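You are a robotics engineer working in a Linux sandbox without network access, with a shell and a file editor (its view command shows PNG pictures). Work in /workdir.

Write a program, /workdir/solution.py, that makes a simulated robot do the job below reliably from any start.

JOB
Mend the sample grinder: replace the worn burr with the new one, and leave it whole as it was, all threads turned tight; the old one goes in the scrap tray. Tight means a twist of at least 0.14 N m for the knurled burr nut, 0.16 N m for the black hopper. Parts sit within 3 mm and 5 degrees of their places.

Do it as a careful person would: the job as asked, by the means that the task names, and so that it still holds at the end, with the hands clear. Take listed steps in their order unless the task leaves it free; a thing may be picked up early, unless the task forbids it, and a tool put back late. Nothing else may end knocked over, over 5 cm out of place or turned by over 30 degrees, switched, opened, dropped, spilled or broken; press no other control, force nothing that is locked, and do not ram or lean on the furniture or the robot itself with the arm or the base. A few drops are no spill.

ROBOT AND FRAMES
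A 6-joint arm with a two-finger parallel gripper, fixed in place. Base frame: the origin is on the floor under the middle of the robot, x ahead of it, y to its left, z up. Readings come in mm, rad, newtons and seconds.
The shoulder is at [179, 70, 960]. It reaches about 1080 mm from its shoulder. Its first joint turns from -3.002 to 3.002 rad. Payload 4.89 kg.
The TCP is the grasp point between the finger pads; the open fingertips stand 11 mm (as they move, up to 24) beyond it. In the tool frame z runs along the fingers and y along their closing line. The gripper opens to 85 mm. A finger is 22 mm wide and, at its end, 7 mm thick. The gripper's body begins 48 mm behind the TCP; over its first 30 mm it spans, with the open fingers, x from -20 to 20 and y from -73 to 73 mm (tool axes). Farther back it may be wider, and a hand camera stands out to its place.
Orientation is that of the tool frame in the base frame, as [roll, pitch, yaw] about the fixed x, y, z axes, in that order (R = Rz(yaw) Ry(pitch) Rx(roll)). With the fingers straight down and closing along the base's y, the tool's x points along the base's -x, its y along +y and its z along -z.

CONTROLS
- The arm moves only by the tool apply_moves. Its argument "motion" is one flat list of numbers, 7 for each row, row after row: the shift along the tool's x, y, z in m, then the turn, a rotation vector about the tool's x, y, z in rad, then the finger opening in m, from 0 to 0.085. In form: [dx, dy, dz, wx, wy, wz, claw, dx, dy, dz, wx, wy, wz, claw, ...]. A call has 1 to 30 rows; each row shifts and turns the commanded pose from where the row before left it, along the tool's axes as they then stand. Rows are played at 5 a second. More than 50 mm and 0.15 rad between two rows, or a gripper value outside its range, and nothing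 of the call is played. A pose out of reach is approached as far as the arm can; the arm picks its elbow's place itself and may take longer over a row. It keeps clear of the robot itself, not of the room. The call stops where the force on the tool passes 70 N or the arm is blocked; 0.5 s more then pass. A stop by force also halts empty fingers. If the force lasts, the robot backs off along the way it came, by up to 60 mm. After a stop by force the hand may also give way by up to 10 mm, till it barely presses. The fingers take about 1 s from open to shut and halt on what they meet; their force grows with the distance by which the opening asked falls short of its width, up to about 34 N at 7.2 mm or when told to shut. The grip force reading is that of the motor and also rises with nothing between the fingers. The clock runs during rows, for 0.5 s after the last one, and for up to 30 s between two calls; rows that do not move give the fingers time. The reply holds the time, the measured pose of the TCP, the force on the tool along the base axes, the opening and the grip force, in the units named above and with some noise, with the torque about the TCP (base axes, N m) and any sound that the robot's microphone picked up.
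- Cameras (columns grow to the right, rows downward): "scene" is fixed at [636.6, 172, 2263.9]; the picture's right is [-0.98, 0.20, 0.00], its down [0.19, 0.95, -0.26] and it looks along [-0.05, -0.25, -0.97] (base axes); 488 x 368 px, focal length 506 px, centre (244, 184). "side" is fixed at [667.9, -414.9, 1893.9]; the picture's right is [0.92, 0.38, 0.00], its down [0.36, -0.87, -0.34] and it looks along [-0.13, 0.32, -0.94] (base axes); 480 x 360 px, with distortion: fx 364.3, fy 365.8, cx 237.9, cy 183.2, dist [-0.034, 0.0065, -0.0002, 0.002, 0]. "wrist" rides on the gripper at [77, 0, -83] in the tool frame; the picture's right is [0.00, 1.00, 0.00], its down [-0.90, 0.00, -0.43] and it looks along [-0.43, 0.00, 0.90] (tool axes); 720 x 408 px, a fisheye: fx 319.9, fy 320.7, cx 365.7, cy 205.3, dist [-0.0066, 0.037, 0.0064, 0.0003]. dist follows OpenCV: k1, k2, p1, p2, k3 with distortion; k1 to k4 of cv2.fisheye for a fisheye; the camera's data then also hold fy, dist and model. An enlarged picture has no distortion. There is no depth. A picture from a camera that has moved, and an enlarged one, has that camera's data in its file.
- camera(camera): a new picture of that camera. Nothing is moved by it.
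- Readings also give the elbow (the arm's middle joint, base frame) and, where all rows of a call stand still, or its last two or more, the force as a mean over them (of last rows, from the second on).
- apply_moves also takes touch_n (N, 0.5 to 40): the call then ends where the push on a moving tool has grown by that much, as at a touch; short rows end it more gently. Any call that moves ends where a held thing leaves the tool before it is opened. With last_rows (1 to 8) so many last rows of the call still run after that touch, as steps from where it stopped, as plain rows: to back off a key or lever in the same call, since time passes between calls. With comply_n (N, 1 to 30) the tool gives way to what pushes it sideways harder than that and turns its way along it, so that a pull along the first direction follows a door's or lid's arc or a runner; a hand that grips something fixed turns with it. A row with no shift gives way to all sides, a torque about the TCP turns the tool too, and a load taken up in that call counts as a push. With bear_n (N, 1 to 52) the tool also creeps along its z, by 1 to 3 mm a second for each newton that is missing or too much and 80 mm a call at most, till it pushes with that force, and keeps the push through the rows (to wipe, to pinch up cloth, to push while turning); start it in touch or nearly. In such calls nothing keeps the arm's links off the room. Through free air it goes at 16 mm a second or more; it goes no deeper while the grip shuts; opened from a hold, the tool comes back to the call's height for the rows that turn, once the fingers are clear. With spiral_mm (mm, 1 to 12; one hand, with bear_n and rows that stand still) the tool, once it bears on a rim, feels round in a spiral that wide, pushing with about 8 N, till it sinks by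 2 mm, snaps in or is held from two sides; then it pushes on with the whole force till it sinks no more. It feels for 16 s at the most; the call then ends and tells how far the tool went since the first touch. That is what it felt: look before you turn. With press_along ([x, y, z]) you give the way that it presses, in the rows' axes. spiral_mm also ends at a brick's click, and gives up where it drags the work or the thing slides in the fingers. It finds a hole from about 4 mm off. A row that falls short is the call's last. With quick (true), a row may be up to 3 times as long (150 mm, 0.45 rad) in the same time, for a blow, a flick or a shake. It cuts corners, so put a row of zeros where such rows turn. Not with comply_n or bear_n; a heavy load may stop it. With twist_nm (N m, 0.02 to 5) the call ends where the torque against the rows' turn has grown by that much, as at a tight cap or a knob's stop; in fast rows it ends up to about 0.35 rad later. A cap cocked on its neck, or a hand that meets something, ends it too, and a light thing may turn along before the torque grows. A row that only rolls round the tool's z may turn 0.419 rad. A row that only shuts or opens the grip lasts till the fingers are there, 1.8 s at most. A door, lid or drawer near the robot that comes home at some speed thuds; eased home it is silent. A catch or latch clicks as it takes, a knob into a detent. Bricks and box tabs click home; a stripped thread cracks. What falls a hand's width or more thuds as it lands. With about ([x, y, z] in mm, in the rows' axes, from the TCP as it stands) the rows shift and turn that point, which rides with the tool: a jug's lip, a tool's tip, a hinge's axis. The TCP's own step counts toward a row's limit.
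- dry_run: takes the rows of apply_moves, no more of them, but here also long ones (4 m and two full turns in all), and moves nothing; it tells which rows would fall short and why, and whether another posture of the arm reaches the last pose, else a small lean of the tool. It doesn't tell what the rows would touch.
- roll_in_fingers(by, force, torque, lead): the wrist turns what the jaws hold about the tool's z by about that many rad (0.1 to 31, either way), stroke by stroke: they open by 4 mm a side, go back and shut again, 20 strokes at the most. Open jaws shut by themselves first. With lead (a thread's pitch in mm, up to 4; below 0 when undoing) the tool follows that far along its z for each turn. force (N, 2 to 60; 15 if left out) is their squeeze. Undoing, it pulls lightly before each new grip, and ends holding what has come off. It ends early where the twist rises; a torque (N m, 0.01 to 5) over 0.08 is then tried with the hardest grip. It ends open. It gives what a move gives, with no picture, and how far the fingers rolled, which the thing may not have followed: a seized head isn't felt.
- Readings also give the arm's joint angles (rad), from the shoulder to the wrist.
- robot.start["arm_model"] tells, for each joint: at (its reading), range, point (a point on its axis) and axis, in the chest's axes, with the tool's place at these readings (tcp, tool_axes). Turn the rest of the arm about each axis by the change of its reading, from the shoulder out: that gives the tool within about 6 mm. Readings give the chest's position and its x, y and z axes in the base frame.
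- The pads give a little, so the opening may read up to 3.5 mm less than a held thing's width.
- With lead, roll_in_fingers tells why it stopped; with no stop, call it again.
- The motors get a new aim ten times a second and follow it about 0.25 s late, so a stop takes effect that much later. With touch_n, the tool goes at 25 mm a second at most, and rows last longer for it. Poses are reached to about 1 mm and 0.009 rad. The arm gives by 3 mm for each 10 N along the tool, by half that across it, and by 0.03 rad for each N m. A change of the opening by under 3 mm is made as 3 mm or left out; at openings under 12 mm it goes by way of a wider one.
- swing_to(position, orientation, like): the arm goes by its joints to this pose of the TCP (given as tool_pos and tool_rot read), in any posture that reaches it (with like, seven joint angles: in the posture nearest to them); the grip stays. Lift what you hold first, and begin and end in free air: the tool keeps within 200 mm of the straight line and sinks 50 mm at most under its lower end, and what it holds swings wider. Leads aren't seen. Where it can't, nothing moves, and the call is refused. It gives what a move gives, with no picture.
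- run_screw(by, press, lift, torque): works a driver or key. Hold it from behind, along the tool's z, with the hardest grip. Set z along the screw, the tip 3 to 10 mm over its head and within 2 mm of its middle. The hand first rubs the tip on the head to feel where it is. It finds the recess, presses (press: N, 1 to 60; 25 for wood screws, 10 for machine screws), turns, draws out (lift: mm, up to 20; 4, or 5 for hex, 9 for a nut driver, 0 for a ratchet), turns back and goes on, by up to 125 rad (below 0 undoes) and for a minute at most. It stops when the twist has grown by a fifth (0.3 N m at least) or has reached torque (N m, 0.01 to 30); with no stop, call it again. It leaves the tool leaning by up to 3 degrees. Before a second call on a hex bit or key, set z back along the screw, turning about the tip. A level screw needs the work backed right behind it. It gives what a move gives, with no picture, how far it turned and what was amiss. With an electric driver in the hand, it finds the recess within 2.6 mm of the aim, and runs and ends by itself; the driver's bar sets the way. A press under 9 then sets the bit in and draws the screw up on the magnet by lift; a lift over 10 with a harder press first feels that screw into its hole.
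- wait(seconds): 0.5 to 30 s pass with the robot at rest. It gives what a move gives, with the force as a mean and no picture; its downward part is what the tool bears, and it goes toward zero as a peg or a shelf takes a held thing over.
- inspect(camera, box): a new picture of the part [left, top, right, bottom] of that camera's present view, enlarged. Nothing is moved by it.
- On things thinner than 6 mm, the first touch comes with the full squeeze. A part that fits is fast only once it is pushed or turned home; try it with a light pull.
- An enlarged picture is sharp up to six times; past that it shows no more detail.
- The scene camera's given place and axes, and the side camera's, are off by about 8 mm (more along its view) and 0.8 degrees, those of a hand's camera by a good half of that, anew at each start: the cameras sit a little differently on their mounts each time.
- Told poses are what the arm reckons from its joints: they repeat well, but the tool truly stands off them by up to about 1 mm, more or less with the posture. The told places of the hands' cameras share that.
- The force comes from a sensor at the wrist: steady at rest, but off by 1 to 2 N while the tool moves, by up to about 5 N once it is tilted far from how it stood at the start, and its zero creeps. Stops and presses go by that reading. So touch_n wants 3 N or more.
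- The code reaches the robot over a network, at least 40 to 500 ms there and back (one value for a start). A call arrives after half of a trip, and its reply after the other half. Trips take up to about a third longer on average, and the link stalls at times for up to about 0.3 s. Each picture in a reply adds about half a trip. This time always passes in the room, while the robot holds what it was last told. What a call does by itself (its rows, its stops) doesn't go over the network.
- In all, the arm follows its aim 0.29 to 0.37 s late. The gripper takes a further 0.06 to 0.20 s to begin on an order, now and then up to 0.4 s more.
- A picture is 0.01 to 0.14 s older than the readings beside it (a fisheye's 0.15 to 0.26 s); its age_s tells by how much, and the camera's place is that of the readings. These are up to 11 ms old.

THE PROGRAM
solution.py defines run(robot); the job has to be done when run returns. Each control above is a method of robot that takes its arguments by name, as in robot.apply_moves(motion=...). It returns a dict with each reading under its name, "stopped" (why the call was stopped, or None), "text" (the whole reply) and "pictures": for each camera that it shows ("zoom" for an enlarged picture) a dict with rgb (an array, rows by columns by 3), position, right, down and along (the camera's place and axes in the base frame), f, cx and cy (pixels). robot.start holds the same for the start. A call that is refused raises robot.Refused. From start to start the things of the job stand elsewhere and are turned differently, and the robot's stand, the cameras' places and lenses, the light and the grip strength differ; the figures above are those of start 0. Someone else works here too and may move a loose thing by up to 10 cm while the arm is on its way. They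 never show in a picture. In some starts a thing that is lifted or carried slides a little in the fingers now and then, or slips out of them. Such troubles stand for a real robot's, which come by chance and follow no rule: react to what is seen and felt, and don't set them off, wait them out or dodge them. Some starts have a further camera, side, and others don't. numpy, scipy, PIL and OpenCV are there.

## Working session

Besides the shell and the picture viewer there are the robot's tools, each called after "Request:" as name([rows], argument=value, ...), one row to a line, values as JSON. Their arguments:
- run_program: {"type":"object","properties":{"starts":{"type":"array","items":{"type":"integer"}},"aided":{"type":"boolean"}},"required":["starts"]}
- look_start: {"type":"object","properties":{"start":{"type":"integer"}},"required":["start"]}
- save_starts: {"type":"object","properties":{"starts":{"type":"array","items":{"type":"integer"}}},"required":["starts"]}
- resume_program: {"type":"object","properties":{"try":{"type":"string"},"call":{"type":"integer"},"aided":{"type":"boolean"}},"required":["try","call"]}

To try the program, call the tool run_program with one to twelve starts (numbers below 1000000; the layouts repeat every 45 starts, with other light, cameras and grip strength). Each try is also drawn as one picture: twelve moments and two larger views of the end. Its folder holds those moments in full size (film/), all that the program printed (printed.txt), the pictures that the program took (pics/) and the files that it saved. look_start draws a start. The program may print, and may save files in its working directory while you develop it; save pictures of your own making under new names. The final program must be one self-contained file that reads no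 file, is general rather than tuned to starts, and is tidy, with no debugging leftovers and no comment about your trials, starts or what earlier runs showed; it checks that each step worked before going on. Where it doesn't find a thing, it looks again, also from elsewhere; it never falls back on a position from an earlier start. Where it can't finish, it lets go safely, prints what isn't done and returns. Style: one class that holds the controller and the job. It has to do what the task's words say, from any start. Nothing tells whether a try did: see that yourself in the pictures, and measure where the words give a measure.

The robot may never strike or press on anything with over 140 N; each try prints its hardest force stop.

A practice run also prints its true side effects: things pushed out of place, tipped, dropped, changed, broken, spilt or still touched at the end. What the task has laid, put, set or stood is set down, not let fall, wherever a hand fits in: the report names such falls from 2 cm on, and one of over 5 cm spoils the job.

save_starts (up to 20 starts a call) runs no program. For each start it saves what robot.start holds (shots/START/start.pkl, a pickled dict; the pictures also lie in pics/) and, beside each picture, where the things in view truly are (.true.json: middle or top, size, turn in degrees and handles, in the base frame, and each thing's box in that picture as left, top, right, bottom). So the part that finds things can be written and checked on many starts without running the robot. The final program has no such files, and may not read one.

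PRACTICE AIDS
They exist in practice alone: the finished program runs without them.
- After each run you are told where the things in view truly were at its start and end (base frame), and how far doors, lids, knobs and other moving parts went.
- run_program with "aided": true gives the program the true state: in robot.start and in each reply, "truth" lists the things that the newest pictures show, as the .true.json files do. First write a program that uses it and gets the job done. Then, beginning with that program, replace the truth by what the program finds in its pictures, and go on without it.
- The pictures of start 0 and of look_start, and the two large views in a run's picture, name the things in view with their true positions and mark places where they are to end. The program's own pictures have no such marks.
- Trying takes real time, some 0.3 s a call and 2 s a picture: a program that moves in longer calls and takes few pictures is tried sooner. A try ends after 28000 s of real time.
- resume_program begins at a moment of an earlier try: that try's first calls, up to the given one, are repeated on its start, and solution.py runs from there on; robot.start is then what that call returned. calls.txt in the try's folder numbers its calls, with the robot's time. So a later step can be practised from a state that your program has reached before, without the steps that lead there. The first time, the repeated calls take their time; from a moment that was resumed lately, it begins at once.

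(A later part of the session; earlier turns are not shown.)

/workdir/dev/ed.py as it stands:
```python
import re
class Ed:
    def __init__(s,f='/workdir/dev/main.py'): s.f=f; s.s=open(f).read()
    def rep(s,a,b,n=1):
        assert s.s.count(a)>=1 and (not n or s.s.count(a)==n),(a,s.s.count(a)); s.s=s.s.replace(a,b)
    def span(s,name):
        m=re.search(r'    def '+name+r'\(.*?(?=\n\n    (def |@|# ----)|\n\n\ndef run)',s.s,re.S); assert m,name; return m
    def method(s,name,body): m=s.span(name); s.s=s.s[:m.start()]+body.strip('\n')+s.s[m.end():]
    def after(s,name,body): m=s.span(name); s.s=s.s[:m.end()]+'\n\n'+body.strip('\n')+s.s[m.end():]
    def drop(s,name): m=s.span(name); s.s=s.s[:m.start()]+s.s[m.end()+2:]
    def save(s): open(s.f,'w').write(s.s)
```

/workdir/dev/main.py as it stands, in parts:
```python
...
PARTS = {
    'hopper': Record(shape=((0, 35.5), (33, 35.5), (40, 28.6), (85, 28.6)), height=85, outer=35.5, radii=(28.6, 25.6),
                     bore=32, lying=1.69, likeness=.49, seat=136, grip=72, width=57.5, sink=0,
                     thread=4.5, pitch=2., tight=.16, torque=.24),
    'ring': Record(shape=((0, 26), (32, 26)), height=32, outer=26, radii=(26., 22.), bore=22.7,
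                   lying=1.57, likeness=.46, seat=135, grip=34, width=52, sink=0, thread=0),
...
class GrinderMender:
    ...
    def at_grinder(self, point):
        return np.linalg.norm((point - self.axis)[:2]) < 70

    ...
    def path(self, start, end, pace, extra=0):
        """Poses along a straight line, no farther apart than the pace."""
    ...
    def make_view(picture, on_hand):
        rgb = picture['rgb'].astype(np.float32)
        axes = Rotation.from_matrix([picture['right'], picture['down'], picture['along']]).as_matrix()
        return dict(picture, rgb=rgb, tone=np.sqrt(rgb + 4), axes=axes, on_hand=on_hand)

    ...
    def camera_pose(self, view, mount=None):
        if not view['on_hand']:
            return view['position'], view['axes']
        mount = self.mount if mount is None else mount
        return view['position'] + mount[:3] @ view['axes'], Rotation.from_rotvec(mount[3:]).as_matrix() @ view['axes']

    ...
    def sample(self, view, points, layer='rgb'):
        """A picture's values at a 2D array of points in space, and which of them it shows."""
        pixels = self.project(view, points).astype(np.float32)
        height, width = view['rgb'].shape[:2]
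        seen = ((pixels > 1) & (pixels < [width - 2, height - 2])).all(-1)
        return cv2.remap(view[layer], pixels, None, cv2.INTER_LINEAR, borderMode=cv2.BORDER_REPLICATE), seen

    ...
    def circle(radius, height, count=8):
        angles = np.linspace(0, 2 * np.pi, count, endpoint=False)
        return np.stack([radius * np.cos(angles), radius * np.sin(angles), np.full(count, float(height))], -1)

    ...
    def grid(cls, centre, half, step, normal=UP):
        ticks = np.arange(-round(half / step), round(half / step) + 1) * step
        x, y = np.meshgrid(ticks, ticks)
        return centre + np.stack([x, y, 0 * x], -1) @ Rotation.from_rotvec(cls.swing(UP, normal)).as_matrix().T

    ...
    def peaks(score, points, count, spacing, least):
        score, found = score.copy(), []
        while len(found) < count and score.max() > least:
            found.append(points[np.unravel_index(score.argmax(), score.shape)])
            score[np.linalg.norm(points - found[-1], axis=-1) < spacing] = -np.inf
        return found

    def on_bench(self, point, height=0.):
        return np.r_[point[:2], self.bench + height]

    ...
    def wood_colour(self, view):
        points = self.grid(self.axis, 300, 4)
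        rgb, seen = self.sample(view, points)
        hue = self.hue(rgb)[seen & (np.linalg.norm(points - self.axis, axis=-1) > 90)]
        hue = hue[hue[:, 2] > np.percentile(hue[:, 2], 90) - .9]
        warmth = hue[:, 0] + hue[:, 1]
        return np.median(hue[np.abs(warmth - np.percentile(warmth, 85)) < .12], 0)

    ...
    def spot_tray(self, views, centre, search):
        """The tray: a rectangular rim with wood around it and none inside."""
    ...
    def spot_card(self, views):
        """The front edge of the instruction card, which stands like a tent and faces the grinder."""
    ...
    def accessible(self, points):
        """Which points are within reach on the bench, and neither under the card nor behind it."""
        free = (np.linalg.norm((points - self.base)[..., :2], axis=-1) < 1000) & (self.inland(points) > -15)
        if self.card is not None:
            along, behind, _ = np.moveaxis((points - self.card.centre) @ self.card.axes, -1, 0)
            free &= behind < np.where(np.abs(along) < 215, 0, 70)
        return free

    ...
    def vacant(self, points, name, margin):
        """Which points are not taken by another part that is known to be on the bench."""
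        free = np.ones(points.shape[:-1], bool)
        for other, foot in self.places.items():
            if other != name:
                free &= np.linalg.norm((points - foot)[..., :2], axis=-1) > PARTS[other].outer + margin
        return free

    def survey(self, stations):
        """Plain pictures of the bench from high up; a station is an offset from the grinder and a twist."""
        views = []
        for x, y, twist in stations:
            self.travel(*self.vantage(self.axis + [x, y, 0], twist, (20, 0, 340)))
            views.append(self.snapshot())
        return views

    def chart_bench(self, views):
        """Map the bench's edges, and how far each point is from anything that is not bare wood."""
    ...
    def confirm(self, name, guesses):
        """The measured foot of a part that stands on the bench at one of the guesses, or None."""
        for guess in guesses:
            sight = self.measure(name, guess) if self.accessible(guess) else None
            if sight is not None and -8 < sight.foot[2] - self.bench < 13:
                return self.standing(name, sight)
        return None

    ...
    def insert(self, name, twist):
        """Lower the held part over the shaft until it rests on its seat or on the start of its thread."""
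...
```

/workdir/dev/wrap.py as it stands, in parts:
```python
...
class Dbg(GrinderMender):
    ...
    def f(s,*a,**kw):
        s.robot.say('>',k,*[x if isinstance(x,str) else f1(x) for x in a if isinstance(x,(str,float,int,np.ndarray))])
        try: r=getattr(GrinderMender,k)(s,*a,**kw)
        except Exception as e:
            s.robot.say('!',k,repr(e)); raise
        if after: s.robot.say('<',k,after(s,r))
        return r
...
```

```bash
cd /workdir && grep -n "m new burr" runs/036_start138/log.txt | head -30; grep -n "m new burr" runs/031_start14/log.txt | head; ls runs/036_start138 | head -30
```

```text
14:  33   61.1    m new burr r=0.86 q=1.00 c=(438.0 -292.7 929.2) n=(0.0 0.0) err(0.0 -0.7 -4.8) truetilt 0 (-0.17 -0.22)True
94: 160  334.9    m new burr r=0.86 q=1.00 c=(438.1 -292.6 928.9) n=(0.0 0.0) err(0.1 -0.6 -5.1) truetilt 0 (-0.17 -0.23)True
95: 164  343.4    m new burr r=0.92 q=1.00 c=(439.0 -291.2 931.5) n=(0.0 0.0) err(1.0 0.8 -2.5) truetilt 0 (-0.20 -0.37)True
119: 231  559.2    m new burr r=0.39 q=0.47 c=(629.1 -191.8 912.4) n=(0.0 0.0) err(246.1 68.2 -23.6) truetilt 110 (-0.06 -0.04)True
125: 278  745.8    m new burr r=0.95 q=0.98 c=(733.9 -113.2 932.5) n=(0.0 0.0) err(350.9 146.8 -3.5) truetilt 110 (0.24 0.32)False
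129: 305  843.1    m new burr r=0.89 q=0.94 c=(731.5 -115.0 934.6) n=(0.0 0.0) err(348.5 145.0 -1.4) truetilt 110 (0.25 0.42)False
131: 316  880.2    m new burr r=0.63 q=0.98 c=(403.6 -210.6 898.9) n=(0.0 0.0) err(20.6 49.4 -37.1) truetilt 110 (0.06 0.84)False
132: 317  880.2    m new burr r=0.43 q=0.51 c=(386.0 -252.7 920.5) n=(0.0 0.0) err(3.0 7.3 -15.5) truetilt 110 (0.05 0.04)False
138: 343  949.5    m new burr r=0.97 q=1.00 c=(546.1 -71.9 929.8) n=(0.0 0.0) err(1.1 0.1 -4.2) truetilt 0 (-0.20 -0.37)True
140: 355  991.3    m new burr r=0.85 q=1.00 c=(546.2 -72.5 931.4) n=(0.0 0.0) err(1.2 -0.5 -2.6) truetilt 0 (-0.16 -0.20)True
142: 361 1007.1    m new burr r=0.82 q=0.94 c=(567.5 -241.8 1136.9) n=(1.6 -0.1) err(-0.8 0.3 -0.1) truetilt 0 (-0.16 -0.20)True
143: 362 1007.1    m new burr r=0.77 q=0.95 c=(567.5 -241.8 1136.8) n=(1.4 -0.3) err(-0.8 0.3 -0.2) truetilt 0 (-0.16 -0.19)True
148: 369 1020.9    m new burr r=0.54 q=0.81 c=(568.4 -241.8 1078.7) n=(0.0 0.0) err(0.4 0.2 1.7) truetilt 0 (-0.17 -0.24)True
14:  33   58.9    m new burr r=0.93 q=1.00 c=(680.1 -102.6 929.1) n=(0.0 0.0) err(1.1 0.4 -4.9) truetilt 0 (-0.21 -0.31)True
92: 144  301.2    m new burr r=0.94 q=1.00 c=(680.0 -102.5 929.2) n=(0.0 0.0) err(1.0 0.5 -4.8) truetilt 0 (-0.21 -0.31)True
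93: 146  304.4    m new burr r=0.78 q=0.99 c=(680.2 -102.1 931.8) n=(0.0 0.0) err(1.2 0.9 -2.2) truetilt 0 (-0.16 -0.22)True
102: 155  320.7    m new burr r=0.90 q=0.95 c=(592.7 -154.0 935.2) n=(0.0 0.0) err(-80.3 -52.0 1.2) truetilt 0 (0.27 0.37)False
103: 156  320.7    m new burr r=0.88 q=1.00 c=(674.2 -102.0 928.9) n=(0.0 0.0) err(1.2 -0.0 -5.1) truetilt 0 (-0.18 -0.27)True
105: 166  357.5    m new burr r=0.76 q=1.00 c=(674.5 -101.7 931.6) n=(0.0 0.0) err(1.5 0.3 -2.4) truetilt 0 (-0.16 -0.22)True
107: 172  372.2    m new burr r=0.82 q=0.98 c=(465.6 -274.4 1135.5) n=(2.0 -0.4) err(-0.8 0.6 -0.5) truetilt 1 (-0.16 -0.19)True
108: 173  372.2    m new burr r=0.78 q=0.97 c=(465.5 -274.4 1135.6) n=(2.1 -0.4) err(-0.9 0.7 -0.4) truetilt 1 (-0.16 -0.20)True
113: 180  384.5    m new burr r=0.70 q=0.80 c=(465.5 -275.5 1077.9) n=(0.0 0.0) err(-0.5 0.5 0.9) truetilt 0 (-0.16 -0.20)True
calls.txt
film
film.png
lie0183.pkl
lie0191.pkl
lie0207.pkl
lie0215.pkl
lie0239.pkl
lie0247.pkl
lie0257.pkl
lie0265.pkl
lie0275.pkl
lie0286.pkl
lie0294.pkl
lie0313.pkl
lie0325.pkl
lie0351.pkl
log.txt
meas.pkl
pics
printed.txt
solution.py
survey.pkl
```

```bash
cd /workdir && awk '/> fit new burr/{f=1} f' runs/036_start138/log.txt | cut -c1-200 | head -120
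```

```text
 151  326.0 > fit new burr
 151  326.0 > look_at_grinder
 154  330.0    m hopper r=0.42 q=0.60 c=(698.5 -154.9 990.1) n=(0.0 0.0) err(-61.5 111.1 -4.4) truetilt 0 (-0.05 -0.09)True
 155  330.0    m hopper r=0.35 q=0.75 c=(707.6 -258.1 993.1) n=(0.0 0.0) err(-52.4 7.9 -1.4) truetilt 0 (0.01 0.00)True
 156  330.0    m hopper r=0.42 q=0.42 c=(672.0 -145.3 1000.2) n=(0.0 0.0) err(-88.0 120.7 5.7) truetilt 0 (-0.16 -0.25)True
 157  330.0    m neck r=0.95 q=1.00 c=(567.7 -241.6 1057.6) n=(0.0 0.0) vs axis(-0.1 -0.0 0.8) (-0.17 -0.24)True
 157  330.0 < look_at_grinder axis (567.8 -241.6 910.1)
 157  330.0 > pick new burr
 157  330.0 > find_loose new burr
 160  334.9    m new burr r=0.86 q=1.00 c=(438.1 -292.6 928.9) n=(0.0 0.0) err(0.1 -0.6 -5.1) truetilt 0 (-0.17 -0.23)True
 164  343.4    m new burr r=0.92 q=1.00 c=(439.0 -291.2 931.5) n=(0.0 0.0) err(1.0 0.8 -2.5) truetilt 0 (-0.20 -0.37)True
 169  354.8    ~ {} stopped in row 8: the held thing left the tool p (444.2 -312.7 1021.7) F (0.1 0.1 0.2) op 24.5
 169  354.8 > lose new burr (444.2 -312.7 1021.7)
 169  354.8 ! fit InterruptedError('the new burr slipped out of the fingers')
 169  354.8 > clear_hand
 173  358.8    m hopper r=0.55 q=0.64 c=(630.9 -205.0 995.3) n=(0.0 0.0) err(-129.1 61.0 0.8) truetilt 0 (-0.14 -0.16)True
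 173  358.8 > fit new burr
 173  358.8 > pick new burr
 173  358.8 > find_loose new burr
 183  383.2    lie new burr score 0.37 c=(454.4 -364.6 927.0) n=(-0.00 -0.94 -0.34) tilt 110 err (71.4 -104.6 3.0) truetilt 110 yaw -146.0
 191  412.9    lie new burr score 0.44 c=(493.5 -368.0 935.0) n=(-0.00 -0.94 -0.34) tilt 110 err (110.5 -108.0 11.0) truetilt 110 yaw -146.0
 191  412.9 > turn_over new burr
 194  446.9    ~ {'touch_n': 5.0} stopped in row 23: touch p (479.5 -364.9 965.0) F (-0.5 2.3 -0.3) op 47.1
 194  446.9 ! turn_over InterruptedError('the fingers met something on their way to the new burr')
 194  446.9 ! find_loose InterruptedError('the fingers met something on their way to the new burr')
 194  446.9 ! pick InterruptedError('the fingers met something on their way to the new burr')
 194  446.9 ! fit InterruptedError('the fingers met something on their way to the new burr')
 194  446.9 > clear_hand
 197  451.7 > fit new burr
 197  451.7 > pick new burr
 197  451.7 > find_loose new burr
 207  473.2    lie new burr score 0.43 c=(457.0 -385.8 935.0) n=(0.09 -0.94 -0.34) tilt 110 err (74.0 -125.8 11.0) truetilt 110 yaw -146.0
 215  501.4    lie new burr score 0.39 c=(457.8 -385.8 935.0) n=(0.09 -0.94 -0.34) tilt 110 err (74.8 -125.8 11.0) truetilt 110 yaw -146.0
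 215  501.4 > changes new burr
 231  559.2    m new burr r=0.39 q=0.47 c=(629.1 -191.8 912.4) n=(0.0 0.0) err(246.1 68.2 -23.6) truetilt 110 (-0.06 -0.04)True
 239  578.1    lie new burr score 0.37 c=(589.0 -149.3 925.0) n=(-0.90 -0.26 -0.34) tilt 110 err (206.0 110.7 1.0) truetilt 110 yaw -146.0
 247  606.3    lie new burr score 0.34 c=(589.8 -148.4 927.0) n=(-0.90 -0.26 -0.34) tilt 110 err (206.8 111.6 3.0) truetilt 110 yaw -146.0
 257  653.9    lie new burr score 0.38 c=(754.6 -308.2 931.0) n=(-0.09 -0.94 -0.34) tilt 110 err (371.6 -48.2 7.0) truetilt 110 yaw -146.0
 265  681.8    lie new burr score 0.35 c=(750.3 -306.5 927.0) n=(-0.17 -0.92 -0.34) tilt 110 err (367.3 -46.5 3.0) truetilt 110 yaw -146.0
 275  728.1    lie new burr score 0.35 c=(623.1 -276.4 927.0) n=(0.80 -0.49 -0.34) tilt 110 err (240.1 -16.4 3.0) truetilt 110 yaw -146.0
 278  745.8    m new burr r=0.95 q=0.98 c=(733.9 -113.2 932.5) n=(0.0 0.0) err(350.9 146.8 -3.5) truetilt 110 (0.24 0.32)False
 286  766.1    lie new burr score 0.36 c=(607.6 -227.7 932.1) n=(0.00 0.00 1.00) tilt 0 err (224.6 32.3 8.1) truetilt 110 yaw -146.0
 294  793.6    lie new burr score 0.32 c=(628.0 -262.5 933.0) n=(0.84 -0.42 -0.34) tilt 110 err (245.0 -2.5 9.0) truetilt 110 yaw -146.0
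 294  793.6 > wide_survey
 305  843.1    m new burr r=0.89 q=0.94 c=(731.5 -115.0 934.6) n=(0.0 0.0) err(348.5 145.0 -1.4) truetilt 110 (0.25 0.42)False
 313  863.3    lie new burr score 0.33 c=(693.3 -113.4 925.0) n=(-0.94 0.00 -0.34) tilt 110 err (310.3 146.6 1.0) truetilt 110 yaw -146.0
 316  880.2    m new burr r=0.63 q=0.98 c=(403.6 -210.6 898.9) n=(0.0 0.0) err(20.6 49.4 -37.1) truetilt 110 (0.06 0.84)False
 317  880.2    m new burr r=0.43 q=0.51 c=(386.0 -252.7 920.5) n=(0.0 0.0) err(3.0 7.3 -15.5) truetilt 110 (0.05 0.04)False
 325  899.6    lie new burr score 0.63 c=(383.5 -259.7 925.0) n=(-0.17 -0.92 -0.34) tilt 110 err (0.5 0.3 1.0) truetilt 110 yaw -146.0
 325  899.6 > turn_over new burr
 331  925.9 > lay_down
 336  939.7    ~ {'touch_n': 4.0} stopped in row 13: touch p (550.9 -66.8 933.3) F (-0.1 -0.8 -2.7) op 33.5
 342  949.5    m hopper r=0.32 q=0.72 c=(678.7 -199.8 995.3) n=(0.0 0.0) err(-81.3 66.2 0.8) truetilt 0 (-0.04 -0.03)True
 343  949.5    m new burr r=0.97 q=1.00 c=(546.1 -71.9 929.8) n=(0.0 0.0) err(1.1 0.1 -4.2) truetilt 0 (-0.20 -0.37)True
 351  968.8    lie new burr score 0.82 c=(544.4 -71.5 922.1) n=(0.00 0.00 1.00) tilt 0 err (-0.6 0.5 0.1) truetilt 0 yaw 58.0
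 355  991.3    m new burr r=0.85 q=1.00 c=(546.2 -72.5 931.4) n=(0.0 0.0) err(1.2 -0.5 -2.6) truetilt 0 (-0.16 -0.20)True
 360 1007.1 > look_in_hand
 361 1007.1    m new burr r=0.82 q=0.94 c=(567.5 -241.8 1136.9) n=(1.6 -0.1) err(-0.8 0.3 -0.1) truetilt 0 (-0.16 -0.20)True
 362 1007.1    m new burr r=0.77 q=0.95 c=(567.5 -241.8 1136.8) n=(1.4 -0.3) err(-0.8 0.3 -0.2) truetilt 0 (-0.16 -0.19)True
 362 1007.1 < look_in_hand True foot (-0.0 -0.7 24.6) n (-0.8 1.3)
 362 1007.1 > insert new burr (-0.4)
 364 1014.9    ~ {'touch_n': 4.0} stopped in row 18: touch p (567.5 -241.4 1078.3) F (-0.3 -0.3 0.3) op 32.5
 364 1014.9 < insert foot-axis (-0.2 -0.2 143.5) F (-0.3 -0.3 0.3) aimerr (-0.2 -0.2 0.3)
 369 1020.9    m new burr r=0.54 q=0.81 c=(568.4 -241.8 1078.7) n=(0.0 0.0) err(0.4 0.2 1.7) truetilt 0 (-0.17 -0.24)True
 369 1020.9 > fit nut
 369 1020.9 > look_at_grinder
 372 1023.1    m neck r=0.96 q=1.00 c=(567.9 -241.3 1057.7) n=(0.0 0.0) vs axis(0.2 0.3 0.8) (-0.18 -0.25)True
 372 1023.1 < look_at_grinder axis (568.0 -241.4 910.1)
 372 1023.1 > pick nut
 372 1023.1 > find_loose nut
 375 1027.0    m nut r=0.89 q=0.99 c=(399.9 -206.2 924.0) n=(0.0 0.0) err(-0.1 -0.2 -0.5) truetilt 0 (0.07 0.84)True
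 379 1035.9    m nut r=0.86 q=1.00 c=(400.0 -206.0 924.8) n=(0.0 0.0) err(-0.0 -0.0 0.3) truetilt 0 (-0.20 0.06)True
 384 1050.1 > look_in_hand
 385 1050.1    m nut r=0.81 q=1.00 c=(568.0 -240.6 1127.4) n=(-0.1 0.6) err(0.1 0.3 -0.1) truetilt 1 (0.09 0.81)True
 386 1050.1    m nut r=0.79 q=0.99 c=(567.9 -240.6 1127.4) n=(-0.0 0.6) err(-0.1 0.3 -0.1) truetilt 1 (0.07 0.81)True
 386 1050.1 < look_in_hand True foot (0.0 -0.1 26.4) n (0.0 -0.2)
 386 1050.1 > insert nut (1.2)
 388 1055.1    ~ {'touch_n': 4.0} stopped in row 5: touch p (568.0 -241.3 1110.9) F (-0.3 -0.1 0.0) op 20.8
 388 1055.1 < insert foot-axis (0.0 -0.2 174.3) F (-0.3 -0.1 0.0) aimerr (0.1 -0.2 0.1)
 388 1055.1 > screw_on nut
 389 1058.8    roll 4.0 p-axis (0.1 -0.0 199.8) F (-1.0 0.2 -0.7) Tz 0.01 op 20.8 gf 16.2
 394 1071.0    roll 5.5 p-axis (-0.3 -0.1 198.9) F (-3.9 -0.7 -0.2) Tz 0.02 op 20.8 gf 18.0
 399 1083.7    roll 5.5 p-axis (0.1 -0.3 198.0) F (-0.4 0.2 -0.6) Tz 0.03 op 20.1 gf 16.2
 404 1096.2    roll 5.5 p-axis (-0.1 -0.2 196.5) F (-0.5 -0.2 -0.3) Tz 0.04 op 20.5 gf 16.3
 409 1110.1    roll 5.5 p-axis (-0.5 -0.0 195.1) F (-3.2 -0.8 -0.3) Tz 0.02 op 20.8 gf 16.3
 415 1129.3    roll 5.5 p-axis (0.0 0.2 194.0) F (-0.2 -0.1 -0.7) Tz 0.02 op 20.8 gf 17.3
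 421 1148.0    roll 5.5 p-axis (-0.4 -0.1 193.1) F (-3.1 -0.6 -0.4) Tz 0.05 op 20.1 gf 16.6
 426 1158.2    ~ {'twist_nm': 0.08} stopped in row 8: the torque grew by the amount asked p (568.1 -241.3 1102.9) F (-0.3 -0.3 -0.2) op 20.1
 426 1158.2    roll 5.5 p-axis (0.1 0.1 192.8) F (-0.3 -0.3 -0.2) Tz 0.02 op 20.1 gf 15.8
 426 1158.2    . stop at (0.000)
 426 1158.2 > tighten nut
 434 1169.1    . torque (0.067)
 435 1170.2    . torque (0.077)
 436 1171.2    . torque (0.037)
 437 1172.2    . torque (-0.003)
 438 1173.3    . torque (0.117)
 439 1174.4    . torque (0.147)
 440 1175.4    . torque (0.207)
 441 1176.5    . torque (0.207)
 442 1177.5    . torque (0.177)
 443 1178.5    . torque (0.157)
 444 1179.6    . torque (0.147)
 445 1180.6    . torque (0.137)
 446 1181.7    . torque (0.157)
 447 1182.9    . torque (0.137)
 448 1183.9    . torque (0.117)
 449 1185.0    . torque (0.107)
 450 1186.0    . torque (0.107)
 451 1187.1    . torque (0.087)
 452 1188.2    . torque (0.087)
 453 1189.2    . torque (0.077)
 454 1190.3    . torque (0.057)
 455 1191.6    . torque (0.057)
 456 1192.7    . torque (0.047)
 457 1193.7    . torque (0.037)
 458 1194.8    . torque (0.017)
 459 1195.8    . torque (-0.013)
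 460 1196.8    . torque (0.087)
 461 1198.1    . torque (0.117)
 462 1199.1    . torque (0.167)
```

```bash
cd /workdir && python3 - <<'E'
import sys; sys.path.insert(0,'dev')
from ed import Ed
e=Ed()
e.rep("""        return Record(foot=centre - part.height * normal, normal=normal, centre=centre, view=view, origin=origin)""",
"""        return Record(foot=centre - part.height * normal, normal=normal, centre=centre, quality=quality,
                      view=view, origin=origin)""")
e.rep("if sight is not None and -8 < sight.foot[2] - self.bench < 13:","if sight is not None and sight.quality > .8 and -8 < sight.foot[2] - self.bench < 13:")
e.rep("""            if all(np.linalg.norm((guess - foot)[:2]) > 8 for guess in guesses):
                moved = self.confirm(name, [guess for guess in guesses if self.vacant(guess, name, 0)])
""","""            shifts = [np.linalg.norm((guess - foot)[:2]) for guess in guesses]
            if min(shifts, default=0) > 8:
                moved = self.confirm(name, [guess for guess, shift in zip(guesses, shifts) if shift < 130
                                            and self.vacant(guess, name, 0) and not self.at_grinder(guess)])
""")
e.save()
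E
grep -l "> changes" runs/*/log.txt; cat dev/ev.py | head -60; sed -n 1,5p runs/036_start138/calls.txt; ls runs/036_start138/pics | sed -n 1,12p; cat runs/036_start138/pics/259_wrist.json
```

```text
runs/016_start1/log.txt
runs/019_start3/log.txt
runs/021_start64/log.txt
runs/024_start96/log.txt
runs/024_start99/log.txt
runs/025_start21/log.txt
runs/028_start21/log.txt
runs/034_start120/log.txt
runs/036_start138/log.txt
runs/036_start142/log.txt
runs/036_start143/log.txt
runs/036_start145/log.txt
import glob,re,sys
for f in sorted(sum([glob.glob(a+'/log.txt') for a in sys.argv[1:]],[])):
    name=None; out=[]
    for l in open(f):
        m=re.search(r'   m (hopper|ring|nut|worn burr|new burr)',l)
        if m: name=m.group(1)
        m=re.search(r'look_in_hand (\w+) foot \((.*?)\) n \((.*?)\)',l)
        if m:
            x,y,z=map(float,m.group(2).split()); n=list(map(float,m.group(3).split()))
            g={'hopper':72,'ring':34,'nut':26,'new burr':25}.get(name,27.5)
            if abs(z-g)>1.6 or abs(x)>2 or abs(y)>2 or m.group(1)=='False': out.append(f'{name}:{m.group(1)[0]} x{x} y{y} dz{z-g:.1f} n{n}')
        m=re.search(r'> lose (.*?) \(',l)
        if m: out.append('LOST '+m.group(1))
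        if 'bear_n' in l: out.append('spiral '+name)
        if 'out of reach' in l: out.append('reach')
    if out: print(f[5:-8],out)
1 1.0 s apply_moves
2 1.2 s camera
3 4.4 s apply_moves
4 4.6 s camera
5 5.0 s inspect
000_scene.json
000_scene.png
000_side.json
000_side.png
000_wrist.json
000_wrist.png
002_scene.json
002_scene.png
004_wrist.json
004_wrist.png
005_zoom.json
005_zoom.png
{"position": [571.4, -280.2, 1344.2], "right": [-0.9966, -0.0823, -0.0029], "down": [-0.0757, 0.9008, 0.4277], "along": [-0.0326, 0.4264, -0.904], "f": 319.9, "cx": 365.7, "cy": 205.3, "fy": 320.7, "dist": [-0.0066, 0.037, 0.0064, 0.0003], "model": "fisheye", "age_s": 0.214}
```

```bash
cd /workdir && cat > dev/chg.py <<'E'
import sys,glob,json,pickle,re,importlib.util,numpy as np,cv2
from types import SimpleNamespace as R
from PIL import Image
spec=importlib.util.spec_from_file_location('m','/workdir/dev/main.py'); M=importlib.util.module_from_spec(spec); spec.loader.exec_module(M)
G=M.GrinderMender; PARTS=M.PARTS
def load(run):
    S=pickle.load(open(f'runs/{run}/survey.pkl','rb'))
    g=G.__new__(G); g.mount=S['mount']; g.axis=S['axis']; g.bench=S['bench']; g.base=np.array([179,70,960.]); g.bumps=[]; g.held=None
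    views=[dict(v,rgb=v['rgb'].astype(np.float32),tone=np.sqrt(v['rgb'].astype(np.float32)+4)) for v in S['views'][:6]]
    g.first_views=views; g.wood=np.median([g.wood_colour(v) for v in views],0); g.card=g.spot_card(views); g.tray=g.spot_tray(views,g.axis,420); g.chart_bench(views)
    pics=sorted(glob.glob(f'runs/{run}/pics/*_wrist.json'),key=lambda f:int(f.split('/')[-1].split('_')[0]))
    J=[json.load(open(f)) for f in pics]
    sets=[]
    for i in range(len(J)-5):
        if all(np.linalg.norm(np.array(J[i+k]['position'])-views[k]['position'])<4 for k in range(6)) and np.linalg.norm(np.array(J[i]['position'])-views[0]['position'])>0 :
            sets.append([G.make_view(dict(J[i+k],position=np.array(J[i+k]['position']),rgb=np.array(Image.open(pics[i+k][:-5]+'.png').convert('RGB'))),True) for k in range(6)])
    return g,sets
if __name__=='__main__':
    for run in sys.argv[1:]:
        g,sets=load(run); L=open(f'runs/{run}/log.txt').read().split('\n')
        print(run,len(sets),[l for l in L if '> changes' in l])
E
python3 dev/chg.py 016_start1 019_start3 021_start64 024_start96 024_start99 025_start21 028_start21 034_start120 036_start138 036_start142 036_start143 036_start145
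```

```text
016_start1 1 [' 118  309.6 > changes hopper']
019_start3 1 [' 150  330.2 > changes worn burr']
021_start64 1 [' 359  754.7 > changes hopper']
024_start96 1 [' 155  367.6 > changes nut']
024_start99 1 ['  73  157.0 > changes hopper']
025_start21 1 [' 263  720.7 > changes new burr']Traceback (most recent call last):
  File "/workdir/dev/chg.py", line 20, in <module>
    g,sets=load(run); L=open(f'runs/{run}/log.txt').read().split('\n')
           ~~~~^^^^^
  File "/workdir/dev/chg.py", line 15, in load
    if all(np.linalg.norm(np.array(J[i+k]['position'])-views[k]['position'])<4 for k in range(6)) and np.linalg.norm(np.array(J[i]['position'])-views[0]['position'])>0 :
       ~~~^^^^^^^^^^^^^^^^^^^^^^^^^^^^^^^^^^^^^^^^^^^^^^^^^^^^^^^^^^^^^^^^^^^^^^^^^^^^^^^^^^^^^^^
  File "/workdir/dev/chg.py", line 15, in <genexpr>
    if all(np.linalg.norm(np.array(J[i+k]['position'])-views[k]['position'])<4 for k in range(6)) and np.linalg.norm(np.array(J[i]['position'])-views[0]['position'])>0 :
                                                       ~~~~~^^^
IndexError: list index out of range
```

```bash
cd /workdir && python3 dev/chg.py 034_start120 036_start138 036_start142 036_start143 036_start145; for r in 016_start1 019_start3 021_start64 024_start96 024_start99 025_start21 034_start120 036_start138 036_start142 036_start143 036_start145; do echo == $r; awk '/> changes/{exit} /> (set_down|lose|remove|discard|fit) |TRACK/' runs/$r/log.txt | cut -c13-110 | tr '\n' ';'; echo; awk '/> changes/{f=1} f&&/ (lie|m) /' runs/$r/log.txt | head -3 | cut -c1-170; done
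```

```text
034_start120 6 [' 320  638.0 > changes hopper', ' 424  890.6 > changes hopper', ' 528 1142.7 > changes hopper', ' 624 1366.0 > changes hopper', ' 719 1585.4 > changes hopper', ' 813 1799.5 > changes hopper']
036_start138 1 [' 215  501.4 > changes new burr']
036_start142 1 [' 439  929.1 > changes hopper']
036_start143 1 [' 299  643.3 > changes hopper']
036_start145 1 [' 139  280.7 > changes nut']
== 016_start1
> remove hopper;> set_down (501.8 -282.4 910.1) (2.4);
 133  351.0    m hopper r=0.57 q=0.59 c=(668.0 -443.3 994.9) n=(0.0 0.0) err(130.0 -103.3 8.4) truetilt 97 (-0.12 -0.19)True
 134  351.0    m hopper r=0.56 q=0.55 c=(661.0 -443.3 996.2) n=(0.0 0.0) err(123.0 -103.3 9.7) truetilt 97 (-0.05 -0.07)True
 142  374.0    lie hopper score 0.39 c=(682.9 -396.0 968.5) n=(0.38 -0.32 0.87) tilt 30 err (144.9 -56.0 24.5) truetilt 97 yaw 73.0
== 019_start3
> remove hopper;> set_down (760.3 -266.4 910.5) (2.8);> remove ring;> set_down (436.3 -110.4 910.5) (-0.0);> remove nut;> set_down (400.3 -206.4 910.5) (1.2);> discard worn burr;> set_down (736.3 -118.4 914.5) (-1.2);> discard worn burr;
 166  376.4    m worn burr r=0.94 q=1.00 c=(436.4 -295.5 929.5) n=(0.0 0.0) err(-398.6 -16.5 -6.5) truetilt 110 (-0.16 -0.20)False
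 167  376.4    m worn burr r=0.38 q=0.43 c=(629.8 -193.3 912.1) n=(0.0 0.0) err(-205.2 85.7 -23.9) truetilt 110 (-0.06 -0.04)False
 175  394.5    lie worn burr score 0.41 c=(513.4 -216.2 925.3) n=(-0.92 0.17 -0.34) tilt 110 err (-321.6 62.8 1.3) truetilt 110 yaw -116.0
== 021_start64
> remove hopper;> remove hopper;> set_down (774.9 -242.1 910.2) (2.4);> remove ring;> remove ring;> set_down (558.9 -230.1 910.2) (0.0);> remove nut;> set_down (546.9 -506.1 910.2) (1.6);> discard worn burr;> discard worn burr;> set_down (869.9 -329.1 914.2) (2.1);> fit new burr;> fit nut;> fit ring;> fit hopper;> fit hopper;
 374  789.2    m hopper r=0.38 q=0.48 c=(621.3 -422.6 996.9) n=(0.0 0.0) err(-166.7 -116.6 0.4) truetilt 76 (-0.09 -0.18)True
 382  808.0    lie hopper score 0.50 c=(787.2 -304.2 955.7) n=(0.87 0.50 0.00) tilt 90 err (-0.8 1.8 1.7) truetilt 76 yaw -51.0
 385  819.5    m hopper r=0.48 q=0.56 c=(672.4 -417.3 995.5) n=(0.0 0.0) err(-115.6 -111.3 -1.0) truetilt 76 (-0.13 -0.18)True
== 024_start96
> remove hopper;> set_down (765.7 -122.1 909.7) (2.8);> lose hopper (776.6 -201.9 1094.4);> remove hopper;> set_down (765.7 -122.1 909.7) (-1.6);> remove ring;> set_down (537.7 -122.1 909.7) (0.0);> remove nut;> set_down (801.7 -338.1 909.7) (1.2);> lose nut (717.2 -319.2 1124.5);> remove nut;
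 170  401.5    m nut r=0.33 q=0.56 c=(755.4 -326.5 945.9) n=(0.0 0.0) err(-18.6 22.5 18.4) truetilt 90 (0.24 1.03)True
 178  424.3    lie nut score 0.36 c=(617.1 -176.8 920.0) n=(-0.71 -0.71 0.00) tilt 90 err (-156.9 172.2 0.0) truetilt 90 yaw 16.0
 181  457.7    m nut r=0.36 q=0.56 c=(754.5 -126.5 936.3) n=(0.0 0.0) err(-19.5 222.5 8.8) truetilt 90 (-0.03 -0.03)False
== 024_start99
> remove hopper;> set_down (604.6 -423.3 910.1) (2.8);> lose hopper (654.1 -453.0 1010.0);> remove hopper;
  89  198.8    m hopper r=0.58 q=0.54 c=(806.9 -378.6 997.0) n=(0.0 0.0) err(27.9 57.4 10.5) truetilt 97 (-0.00 -0.04)True
  90  198.8    m hopper r=0.54 q=0.52 c=(798.6 -380.1 998.6) n=(0.0 0.0) err(19.6 55.9 12.1) truetilt 97 (0.03 -0.01)True
  91  198.8    m hopper r=0.49 q=0.49 c=(797.4 -379.7 995.7) n=(0.0 0.0) err(18.4 56.3 9.2) truetilt 97 (0.06 -0.09)True
== 025_start21
> remove hopper;> set_down (654.3 -266.8 910.3) (2.8);> remove ring;> lose ring (474.3 -350.9 1138.1);> remove ring;> set_down (642.3 -398.8 910.3) (-0.4);> remove nut;> set_down (570.3 -206.8 910.3) (0.4);> discard worn burr;> set_down (769.3 -323.3 914.3) (0.9);> fit new burr;> lose new burr (591.0 -192.2 1001.3);> fit new burr;> lose new burr (632.8 -161.2 958.1);> fit new burr;> lose new burr (571.5 -234.9 1024.9);> fit new burr;
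 278  766.6    m new burr r=0.61 q=0.99 c=(581.2 -203.2 897.3) n=(0.0 0.0) vs axis(107.1 147.4 -180.0) (-0.23 -0.00)True
 279  766.6    m new burr r=0.42 q=0.47 c=(603.7 -223.7 945.7) n=(0.0 0.0) vs axis(129.6 126.9 -131.5) (-0.02 -0.01)False
 287  788.0    lie new burr score 0.34 c=(446.6 -283.3 935.1) n=(-0.69 0.63 -0.34) tilt 110 None
== 034_start120
> remove hopper;> set_down (432.1 -623.2 910.0) (2.8) (7.0);> remove ring;> set_down (264.1 -455.2 910.0) (0.0) (7.0);> remove nut;> set_down (466.6 -622.4 910.0) (2.8) (7.0);> remove nut;> set_down (466.6 -622.4 910.0) (0.0) (7.0);> discard worn burr;> set_down (408.1 -752.7 914.0) (-0.3);> fit new burr;> fit nut;> fit nut;TRACK nut (465.9 -621.5 910.0) -> (407.3 -548.6 910.0) true [407.0, -550.0, 917.0];> fit ring;> fit hopper;
 336  677.0    m hopper r=0.52 q=0.55 c=(210.9 -684.5 994.4) n=(0.0 0.0) err(-406.1 -221.5 909.9) truetilt 180 (-0.15 -0.19)True
 337  677.0    m hopper r=0.51 q=0.56 c=(211.4 -685.0 994.1) n=(0.0 0.0) err(-405.6 -222.0 909.6) truetilt 180 (-0.14 -0.19)True
 338  677.0    m hopper r=0.40 q=0.49 c=(216.4 -679.8 993.2) n=(0.0 0.0) err(-400.6 -216.8 908.7) truetilt 180 (-0.13 -0.15)True
== 036_start138
> remove hopper;> set_down (759.7 -265.5 910.1) (2.8) (7.0);> remove ring;> set_down (435.7 -109.5 910.1) (0.0) (7.0);> remove nut;> set_down (399.7 -205.5 910.1) (1.2) (7.0);> discard worn burr;> set_down (730.2 -114.0 914.1) (-0.6);> fit new burr;> lose new burr (444.2 -312.7 1021.7);> fit new burr;> fit new burr;
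 231  559.2    m new burr r=0.39 q=0.47 c=(629.1 -191.8 912.4) n=(0.0 0.0) err(246.1 68.2 -23.6) truetilt 110 (-0.06 -0.04)True
 239  578.1    lie new burr score 0.37 c=(589.0 -149.3 925.0) n=(-0.90 -0.26 -0.34) tilt 110 err (206.0 110.7 1.0) truetilt 110 yaw -146.0
 247  606.3    lie new burr score 0.34 c=(589.8 -148.4 927.0) n=(-0.90 -0.26 -0.34) tilt 110 err (206.8 111.6 3.0) truetilt 110 yaw -146.0
== 036_start142
> remove hopper;> set_down (528.6 -206.9 910.4) (2.0) (7.0);> remove ring;> set_down (816.6 -278.9 910.4) (0.0) (7.0);> remove nut;TRACK hopper (528.6 -207.2 910.4) -> (648.8 -356.7 910.4) true [529.0, -207.0, 952.0];> set_down (480.6 -326.9 910.4) (1.2) (7.0);> discard worn burr;> set_down (761.1 -165.4 914.4) (0.0);> lose worn burr (782.4 -363.3 1074.4);> discard worn burr;> discard worn burr;> set_down (761.1 -165.4 914.4) (0.0);> fit new burr;TRACK new burr (648.3 -167.1 910.4) -> (600.6 -213.4 910.4) true [601.0, -213.0, 922.0];> fit new burr;> fit new burr;> fit nut;> fit nut;> fit ring;> fit hopper;
 454  961.6    m hopper r=0.81 q=0.97 c=(543.5 -176.2 996.7) n=(0.0 0.0) err(-0.5 -0.2 2.2) truetilt 0 (-0.16 -0.26)True
 456  964.9    m hopper r=0.88 q=0.98 c=(543.3 -176.1 996.1) n=(0.0 0.0) err(-0.7 -0.1 1.6) truetilt 0 (-0.15 -0.26)True
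 462  979.9    m hopper r=0.72 q=0.97 c=(648.7 -363.5 1181.4) n=(-0.5 -0.1) err(0.0 -0.5 0.9) truetilt 0 (-0.14 -0.25)True
== 036_start143
> remove hopper;> set_down (746.9 -418.0 909.1) (2.8) (7.0);> remove ring;> set_down (662.9 -478.0 909.1) (-1.2) (7.0);> remove nut;> set_down (710.9 -250.0 909.1) (2.8) (7.0);> discard worn burr;> set_down (811.9 -286.5 913.1) (-0.9);> fit new burr;> fit nut;TRACK hopper (747.5 -418.6 909.1) -> (633.3 -447.4 909.1) true [748.0, -419.0, 952.0];> fit ring;TRACK hopper (633.3 -447.4 909.1) -> (572.9 -328.7 909.1) true [748.0, -419.0, 952.0];> fit hopper;
 315  686.0    m hopper r=0.81 q=0.98 c=(747.5 -418.2 995.4) n=(0.0 0.0) err(-0.5 0.8 0.9) truetilt 0 (-0.16 -0.26)True
 317  690.5    m hopper r=0.88 q=1.00 c=(747.3 -418.5 994.6) n=(0.0 0.0) err(-0.7 0.5 0.1) truetilt 0 (-0.16 -0.26)True
 323  706.6    m hopper r=0.76 q=0.98 c=(567.3 -333.7 1200.0) n=(-0.4 -0.1) err(-0.4 0.4 -0.5) truetilt 0 (-0.15 -0.22)True
== 036_start145
> remove hopper;> set_down (568.2 -393.0 910.0) (2.8) (7.0);> remove ring;> set_down (568.2 -189.0 910.0) (0.0) (7.0);> remove nut;> set_down (580.2 -297.0 910.0) (1.2) (7.0);> lose nut (644.2 -321.3 1109.3);> remove nut;
 162  351.8    lie nut score 0.39 c=(802.5 -230.0 920.3) n=(-0.98 0.17 0.00) tilt 90 err (160.5 -49.0 3.3) truetilt 0 yaw 112.0
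 165  377.4    m new burr r=0.48 q=0.38 c=(731.7 -335.1 933.9) n=(0.0 0.0) err(104.7 -89.1 -0.1) truetilt 0 (-0.16 -0.23)True
 166  377.4    m nut r=0.41 q=0.43 c=(732.6 -333.9 938.5) n=(0.0 0.0) err(90.6 -152.9 14.0) truetilt 0 (-0.16 -0.23)False
```

```bash
cd /workdir && cat > dev/chg2.py <<'E'
import sys; sys.path.insert(0,'dev')
from chg import *
C={'016_start1':('hopper',(538,-340),{},1,('worn burr','nut','ring')),
'019_start3':('worn burr',(835,-279),{'hopper':(760,-266),'ring':(436,-110),'nut':(400,-206)},1,()),
'021_start64':('hopper',(788,-306),{'worn burr':(870,-329)},0,('new burr','nut','ring')),
'024_start96':('nut',(774,-349),{'hopper':(766,-122),'ring':(538,-122)},1,('worn burr',)),
'024_start99':('hopper',(779,-436),{},1,('worn burr','nut','ring')),
'025_start21':('new burr',(0,0),{'hopper':(654,-267),'ring':(642,-399),'nut':(570,-207),'worn burr':(769,-323)},0,()),
'036_start138':('new burr',(383,-260),{'hopper':(760,-266),'ring':(436,-110),'nut':(400,-206),'worn burr':(730,-114)},0,()),
'036_start142':('hopper',(543,-176),{'worn burr':(761,-165)},0,('new burr','nut','ring')),
'036_start143':('hopper',(748,-419),{'worn burr':(812,-286)},0,('new burr','nut','ring')),
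'036_start145':('nut',(642,-181),{'hopper':(568,-393),'ring':(568,-189)},1,('worn burr',))}
import os
if not os.path.exists('dev/chg.pkl'):
    D={}
    for run in C:
        g,sets=load(run); D[run]=(vars(g),sets[0])
    pickle.dump(D,open('dev/chg.pkl','wb'))
D=pickle.load(open('dev/chg.pkl','rb'))
def setup(run):
    name,true,places,nb,stack=C[run]
    g=G.__new__(G); vars(g).update(D[run][0]); new=D[run][1]
    g.places={k:np.r_[v,g.bench] for k,v in places.items()}; g.stack={k:PARTS[k].seat for k in stack}
    m=re.search(r'm new burr r=\S+ q=(?:1.00|0.9\d) c=\((\S+) (\S+)',open(f'runs/{run}/log.txt').read())
    g.nb=np.r_[float(m.group(1)),float(m.group(2)),g.bench]
    if nb: g.places['new burr']=g.nb
    return g,new,name,np.array(true)
def old(g,new,name):
    part=PARTS[name]; points=g.grid(g.on_bench(g.axis,part.outer),480,3); d=[]
    for b,n in zip(g.first_views,new):
        (o,seen),(w,_)=(g.sample(v,points,'tone') for v in (b,n))
        d.append(cv2.GaussianBlur(np.linalg.norm(w-o,axis=-1)*seen,(0,0),part.outer/6))
    return np.sort(d,0)[-3:-1].mean(0)*g.accessible(points)*g.vacant(points,name,10),points
def hidden(g,view,points,cyl):
    origin=g.camera_pose(view)[0]; mask=np.zeros(points.shape[:2],bool)
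    ray=origin-points
    for x,y,r,h in cyl:
        top=np.clip((g.bench+h-points[...,2])/ray[...,2],0,1)
        off=[x,y]-points[...,:2]
        t=np.clip((off*ray[...,:2]).sum(-1)/(ray[...,:2]**2).sum(-1),0,top)
        mask|=np.linalg.norm(off-t[...,None]*ray[...,:2],axis=-1)<r+6
    return mask
def newf(g,new,name,mode=0):
    part=PARTS[name]; points=g.grid(g.on_bench(g.axis,part.outer),480,3); d=[];V=[]
    cyl=[[*f[:2],PARTS[k].outer,PARTS[k].height] for k,f in g.places.items() if k!=name]+[[*g.axis[:2],54,138],[*g.axis[:2],36,221]]
    for b,n in zip(g.first_views,new):
        (o,seen),(w,_)=(g.sample(v,points,'tone') for v in (b,n))
        ok=seen&~hidden(g,n,points,cyl); V.append(ok)
        diff=w-o
        if mode&1:
            (o,_),(w,_)=(g.sample(v,points) for v in (b,n))
            gain=np.median((w+6)[ok]/(o+6)[ok],axis=0); diff=np.sqrt(w+4)-np.sqrt(o*gain+4)
        d.append(cv2.GaussianBlur(np.linalg.norm(diff,axis=-1)*ok,(0,0),part.outer/6))
    return np.sort(d,0)[-3:-1].mean(0)*g.accessible(points)*g.vacant(points,name,10),points
if __name__=='__main__':
    tiles=[]
    for run in C:
        g,new,name,true=setup(run); row=[]
        for f in (old,newf,lambda *a:newf(*a,1)):
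            s,p=f(g,new,name); pk=g.peaks(s,p,8,45,.6)
            print(run,name,' '.join(f'{s[np.linalg.norm(p-k,axis=-1)<1][0]:.1f}@{np.linalg.norm(k[:2]-true):.0f}' for k in pk))
            im=cv2.applyColorMap(np.clip(s*40,0,255).astype(np.uint8),cv2.COLORMAP_INFERNO)
            c=((true-p[0,0,:2])/3).astype(int); cv2.circle(im,tuple(int(v) for v in c),14,(0,255,0),1); row.append(im)
        tiles.append(np.vstack(row[:2]))
        print()
    cv2.imwrite('m.png',np.vstack([np.hstack(tiles[:5]),np.hstack(tiles[5:])]))
E
python3 dev/chg2.py
```

```text
016_start1 hopper 9.9@149 9.6@16 8.0@173 8.0@31 6.7@103 5.6@115 5.3@193 4.8@34
016_start1 hopper 9.6@16 7.5@31 4.6@34 4.5@53 4.4@47 3.8@60 1.8@70 1.6@63
016_start1 hopper 9.3@17 7.4@29 4.6@44 3.9@36 3.7@60 3.7@58 1.8@67 1.6@61

019_start3 worn burr 17.4@294 15.5@30 14.8@261 13.0@248 11.7@316 10.0@304 7.4@222 6.2@267
019_start3 worn burr 3.4@13 3.0@108 2.8@432 1.5@87 1.4@351 1.1@136 1.0@181 1.0@262
019_start3 worn burr 3.4@13 3.3@108 2.7@432 1.9@87 1.6@350 0.9@124 0.9@354 0.9@96

021_start64 hopper 13.0@21 11.1@114 10.9@25 9.4@114 7.9@159 7.8@65 6.8@158 6.7@57
021_start64 hopper 12.7@17 10.5@30 7.0@60 5.6@61 5.4@37 4.4@44 3.7@65 2.7@75
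021_start64 hopper 12.3@17 10.7@30 6.6@63 5.9@55 5.3@37 4.1@57 3.4@65 2.8@48

024_start96 nut 18.6@185 17.1@253 14.1@118 11.9@196 10.9@130 10.5@184 9.7@275 9.7@202
024_start96 nut 8.2@199 5.7@3 4.4@328 1.8@176 1.7@210 1.7@155 1.6@216 1.3@290
024_start96 nut 8.2@199 5.9@3 3.8@328 1.9@182 1.7@211 1.5@216 1.2@154 1.1@292

024_start99 hopper 10.1@132 9.0@2 8.7@97 7.4@45 7.3@90 6.6@121 6.2@43 6.1@76
024_start99 hopper 8.2@16 6.1@31 2.8@39 2.8@60 2.6@47 1.9@61 1.6@49 1.6@68
024_start99 hopper 9.1@16 6.8@31 3.0@39 2.8@47 2.7@60 2.0@61 1.7@49 1.4@68

025_start21 new burr 18.0@568 16.3@746 15.0@593 12.7@542 12.6@612 11.3@559 9.2@661 9.0@638
025_start21 new burr 5.8@658 5.7@583 5.4@687 2.3@742 2.0@873 2.0@592 1.9@664 1.6@723
025_start21 new burr 6.3@660 5.5@687 5.3@583 2.6@744 2.1@872 1.9@805 1.8@733 1.7@713

036_start138 new burr 17.8@198 16.0@425 15.3@192 12.7@226 11.8@154 10.8@146 8.2@227 7.7@336
036_start138 new burr 5.1@113 5.1@142 4.6@260 4.5@343 3.8@95 3.6@375 3.4@70 3.3@219
036_start138 new burr 5.1@113 5.1@142 4.6@260 4.3@343 3.8@95 3.6@375 3.3@67 3.3@219

036_start142 hopper 12.2@8 10.5@188 8.4@238 7.7@37 7.6@54 7.0@162 5.8@41 5.6@206
036_start142 hopper 12.2@8 7.7@37 7.6@54 5.8@41 4.2@52 3.9@43 2.6@393 2.3@331
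036_start142 hopper 12.2@11 8.1@34 6.9@56 5.2@42 4.5@42 3.1@55 2.4@393 2.3@322

036_start143 hopper 13.3@19 11.8@223 10.1@28 9.6@180 8.0@247 6.9@182 6.6@45 6.0@37
036_start143 hopper 13.3@19 10.1@28 5.4@37 5.1@45 4.8@62 3.9@61 2.5@65 2.4@132
036_start143 hopper 13.1@18 9.9@28 5.4@42 5.1@37 4.7@62 3.2@60 2.4@65 2.2@131

036_start145 nut 16.2@162 14.6@236 14.2@254 13.3@204 11.6@254 9.9@123 8.5@271 7.9@167
036_start145 nut 7.4@2 2.6@102 1.9@308 1.2@216 1.1@267 1.1@371 1.1@308 1.0@379
036_start145 nut 7.3@2 2.7@101 1.9@311 1.4@219 1.1@265 0.9@180 0.9@272 0.8@307
```

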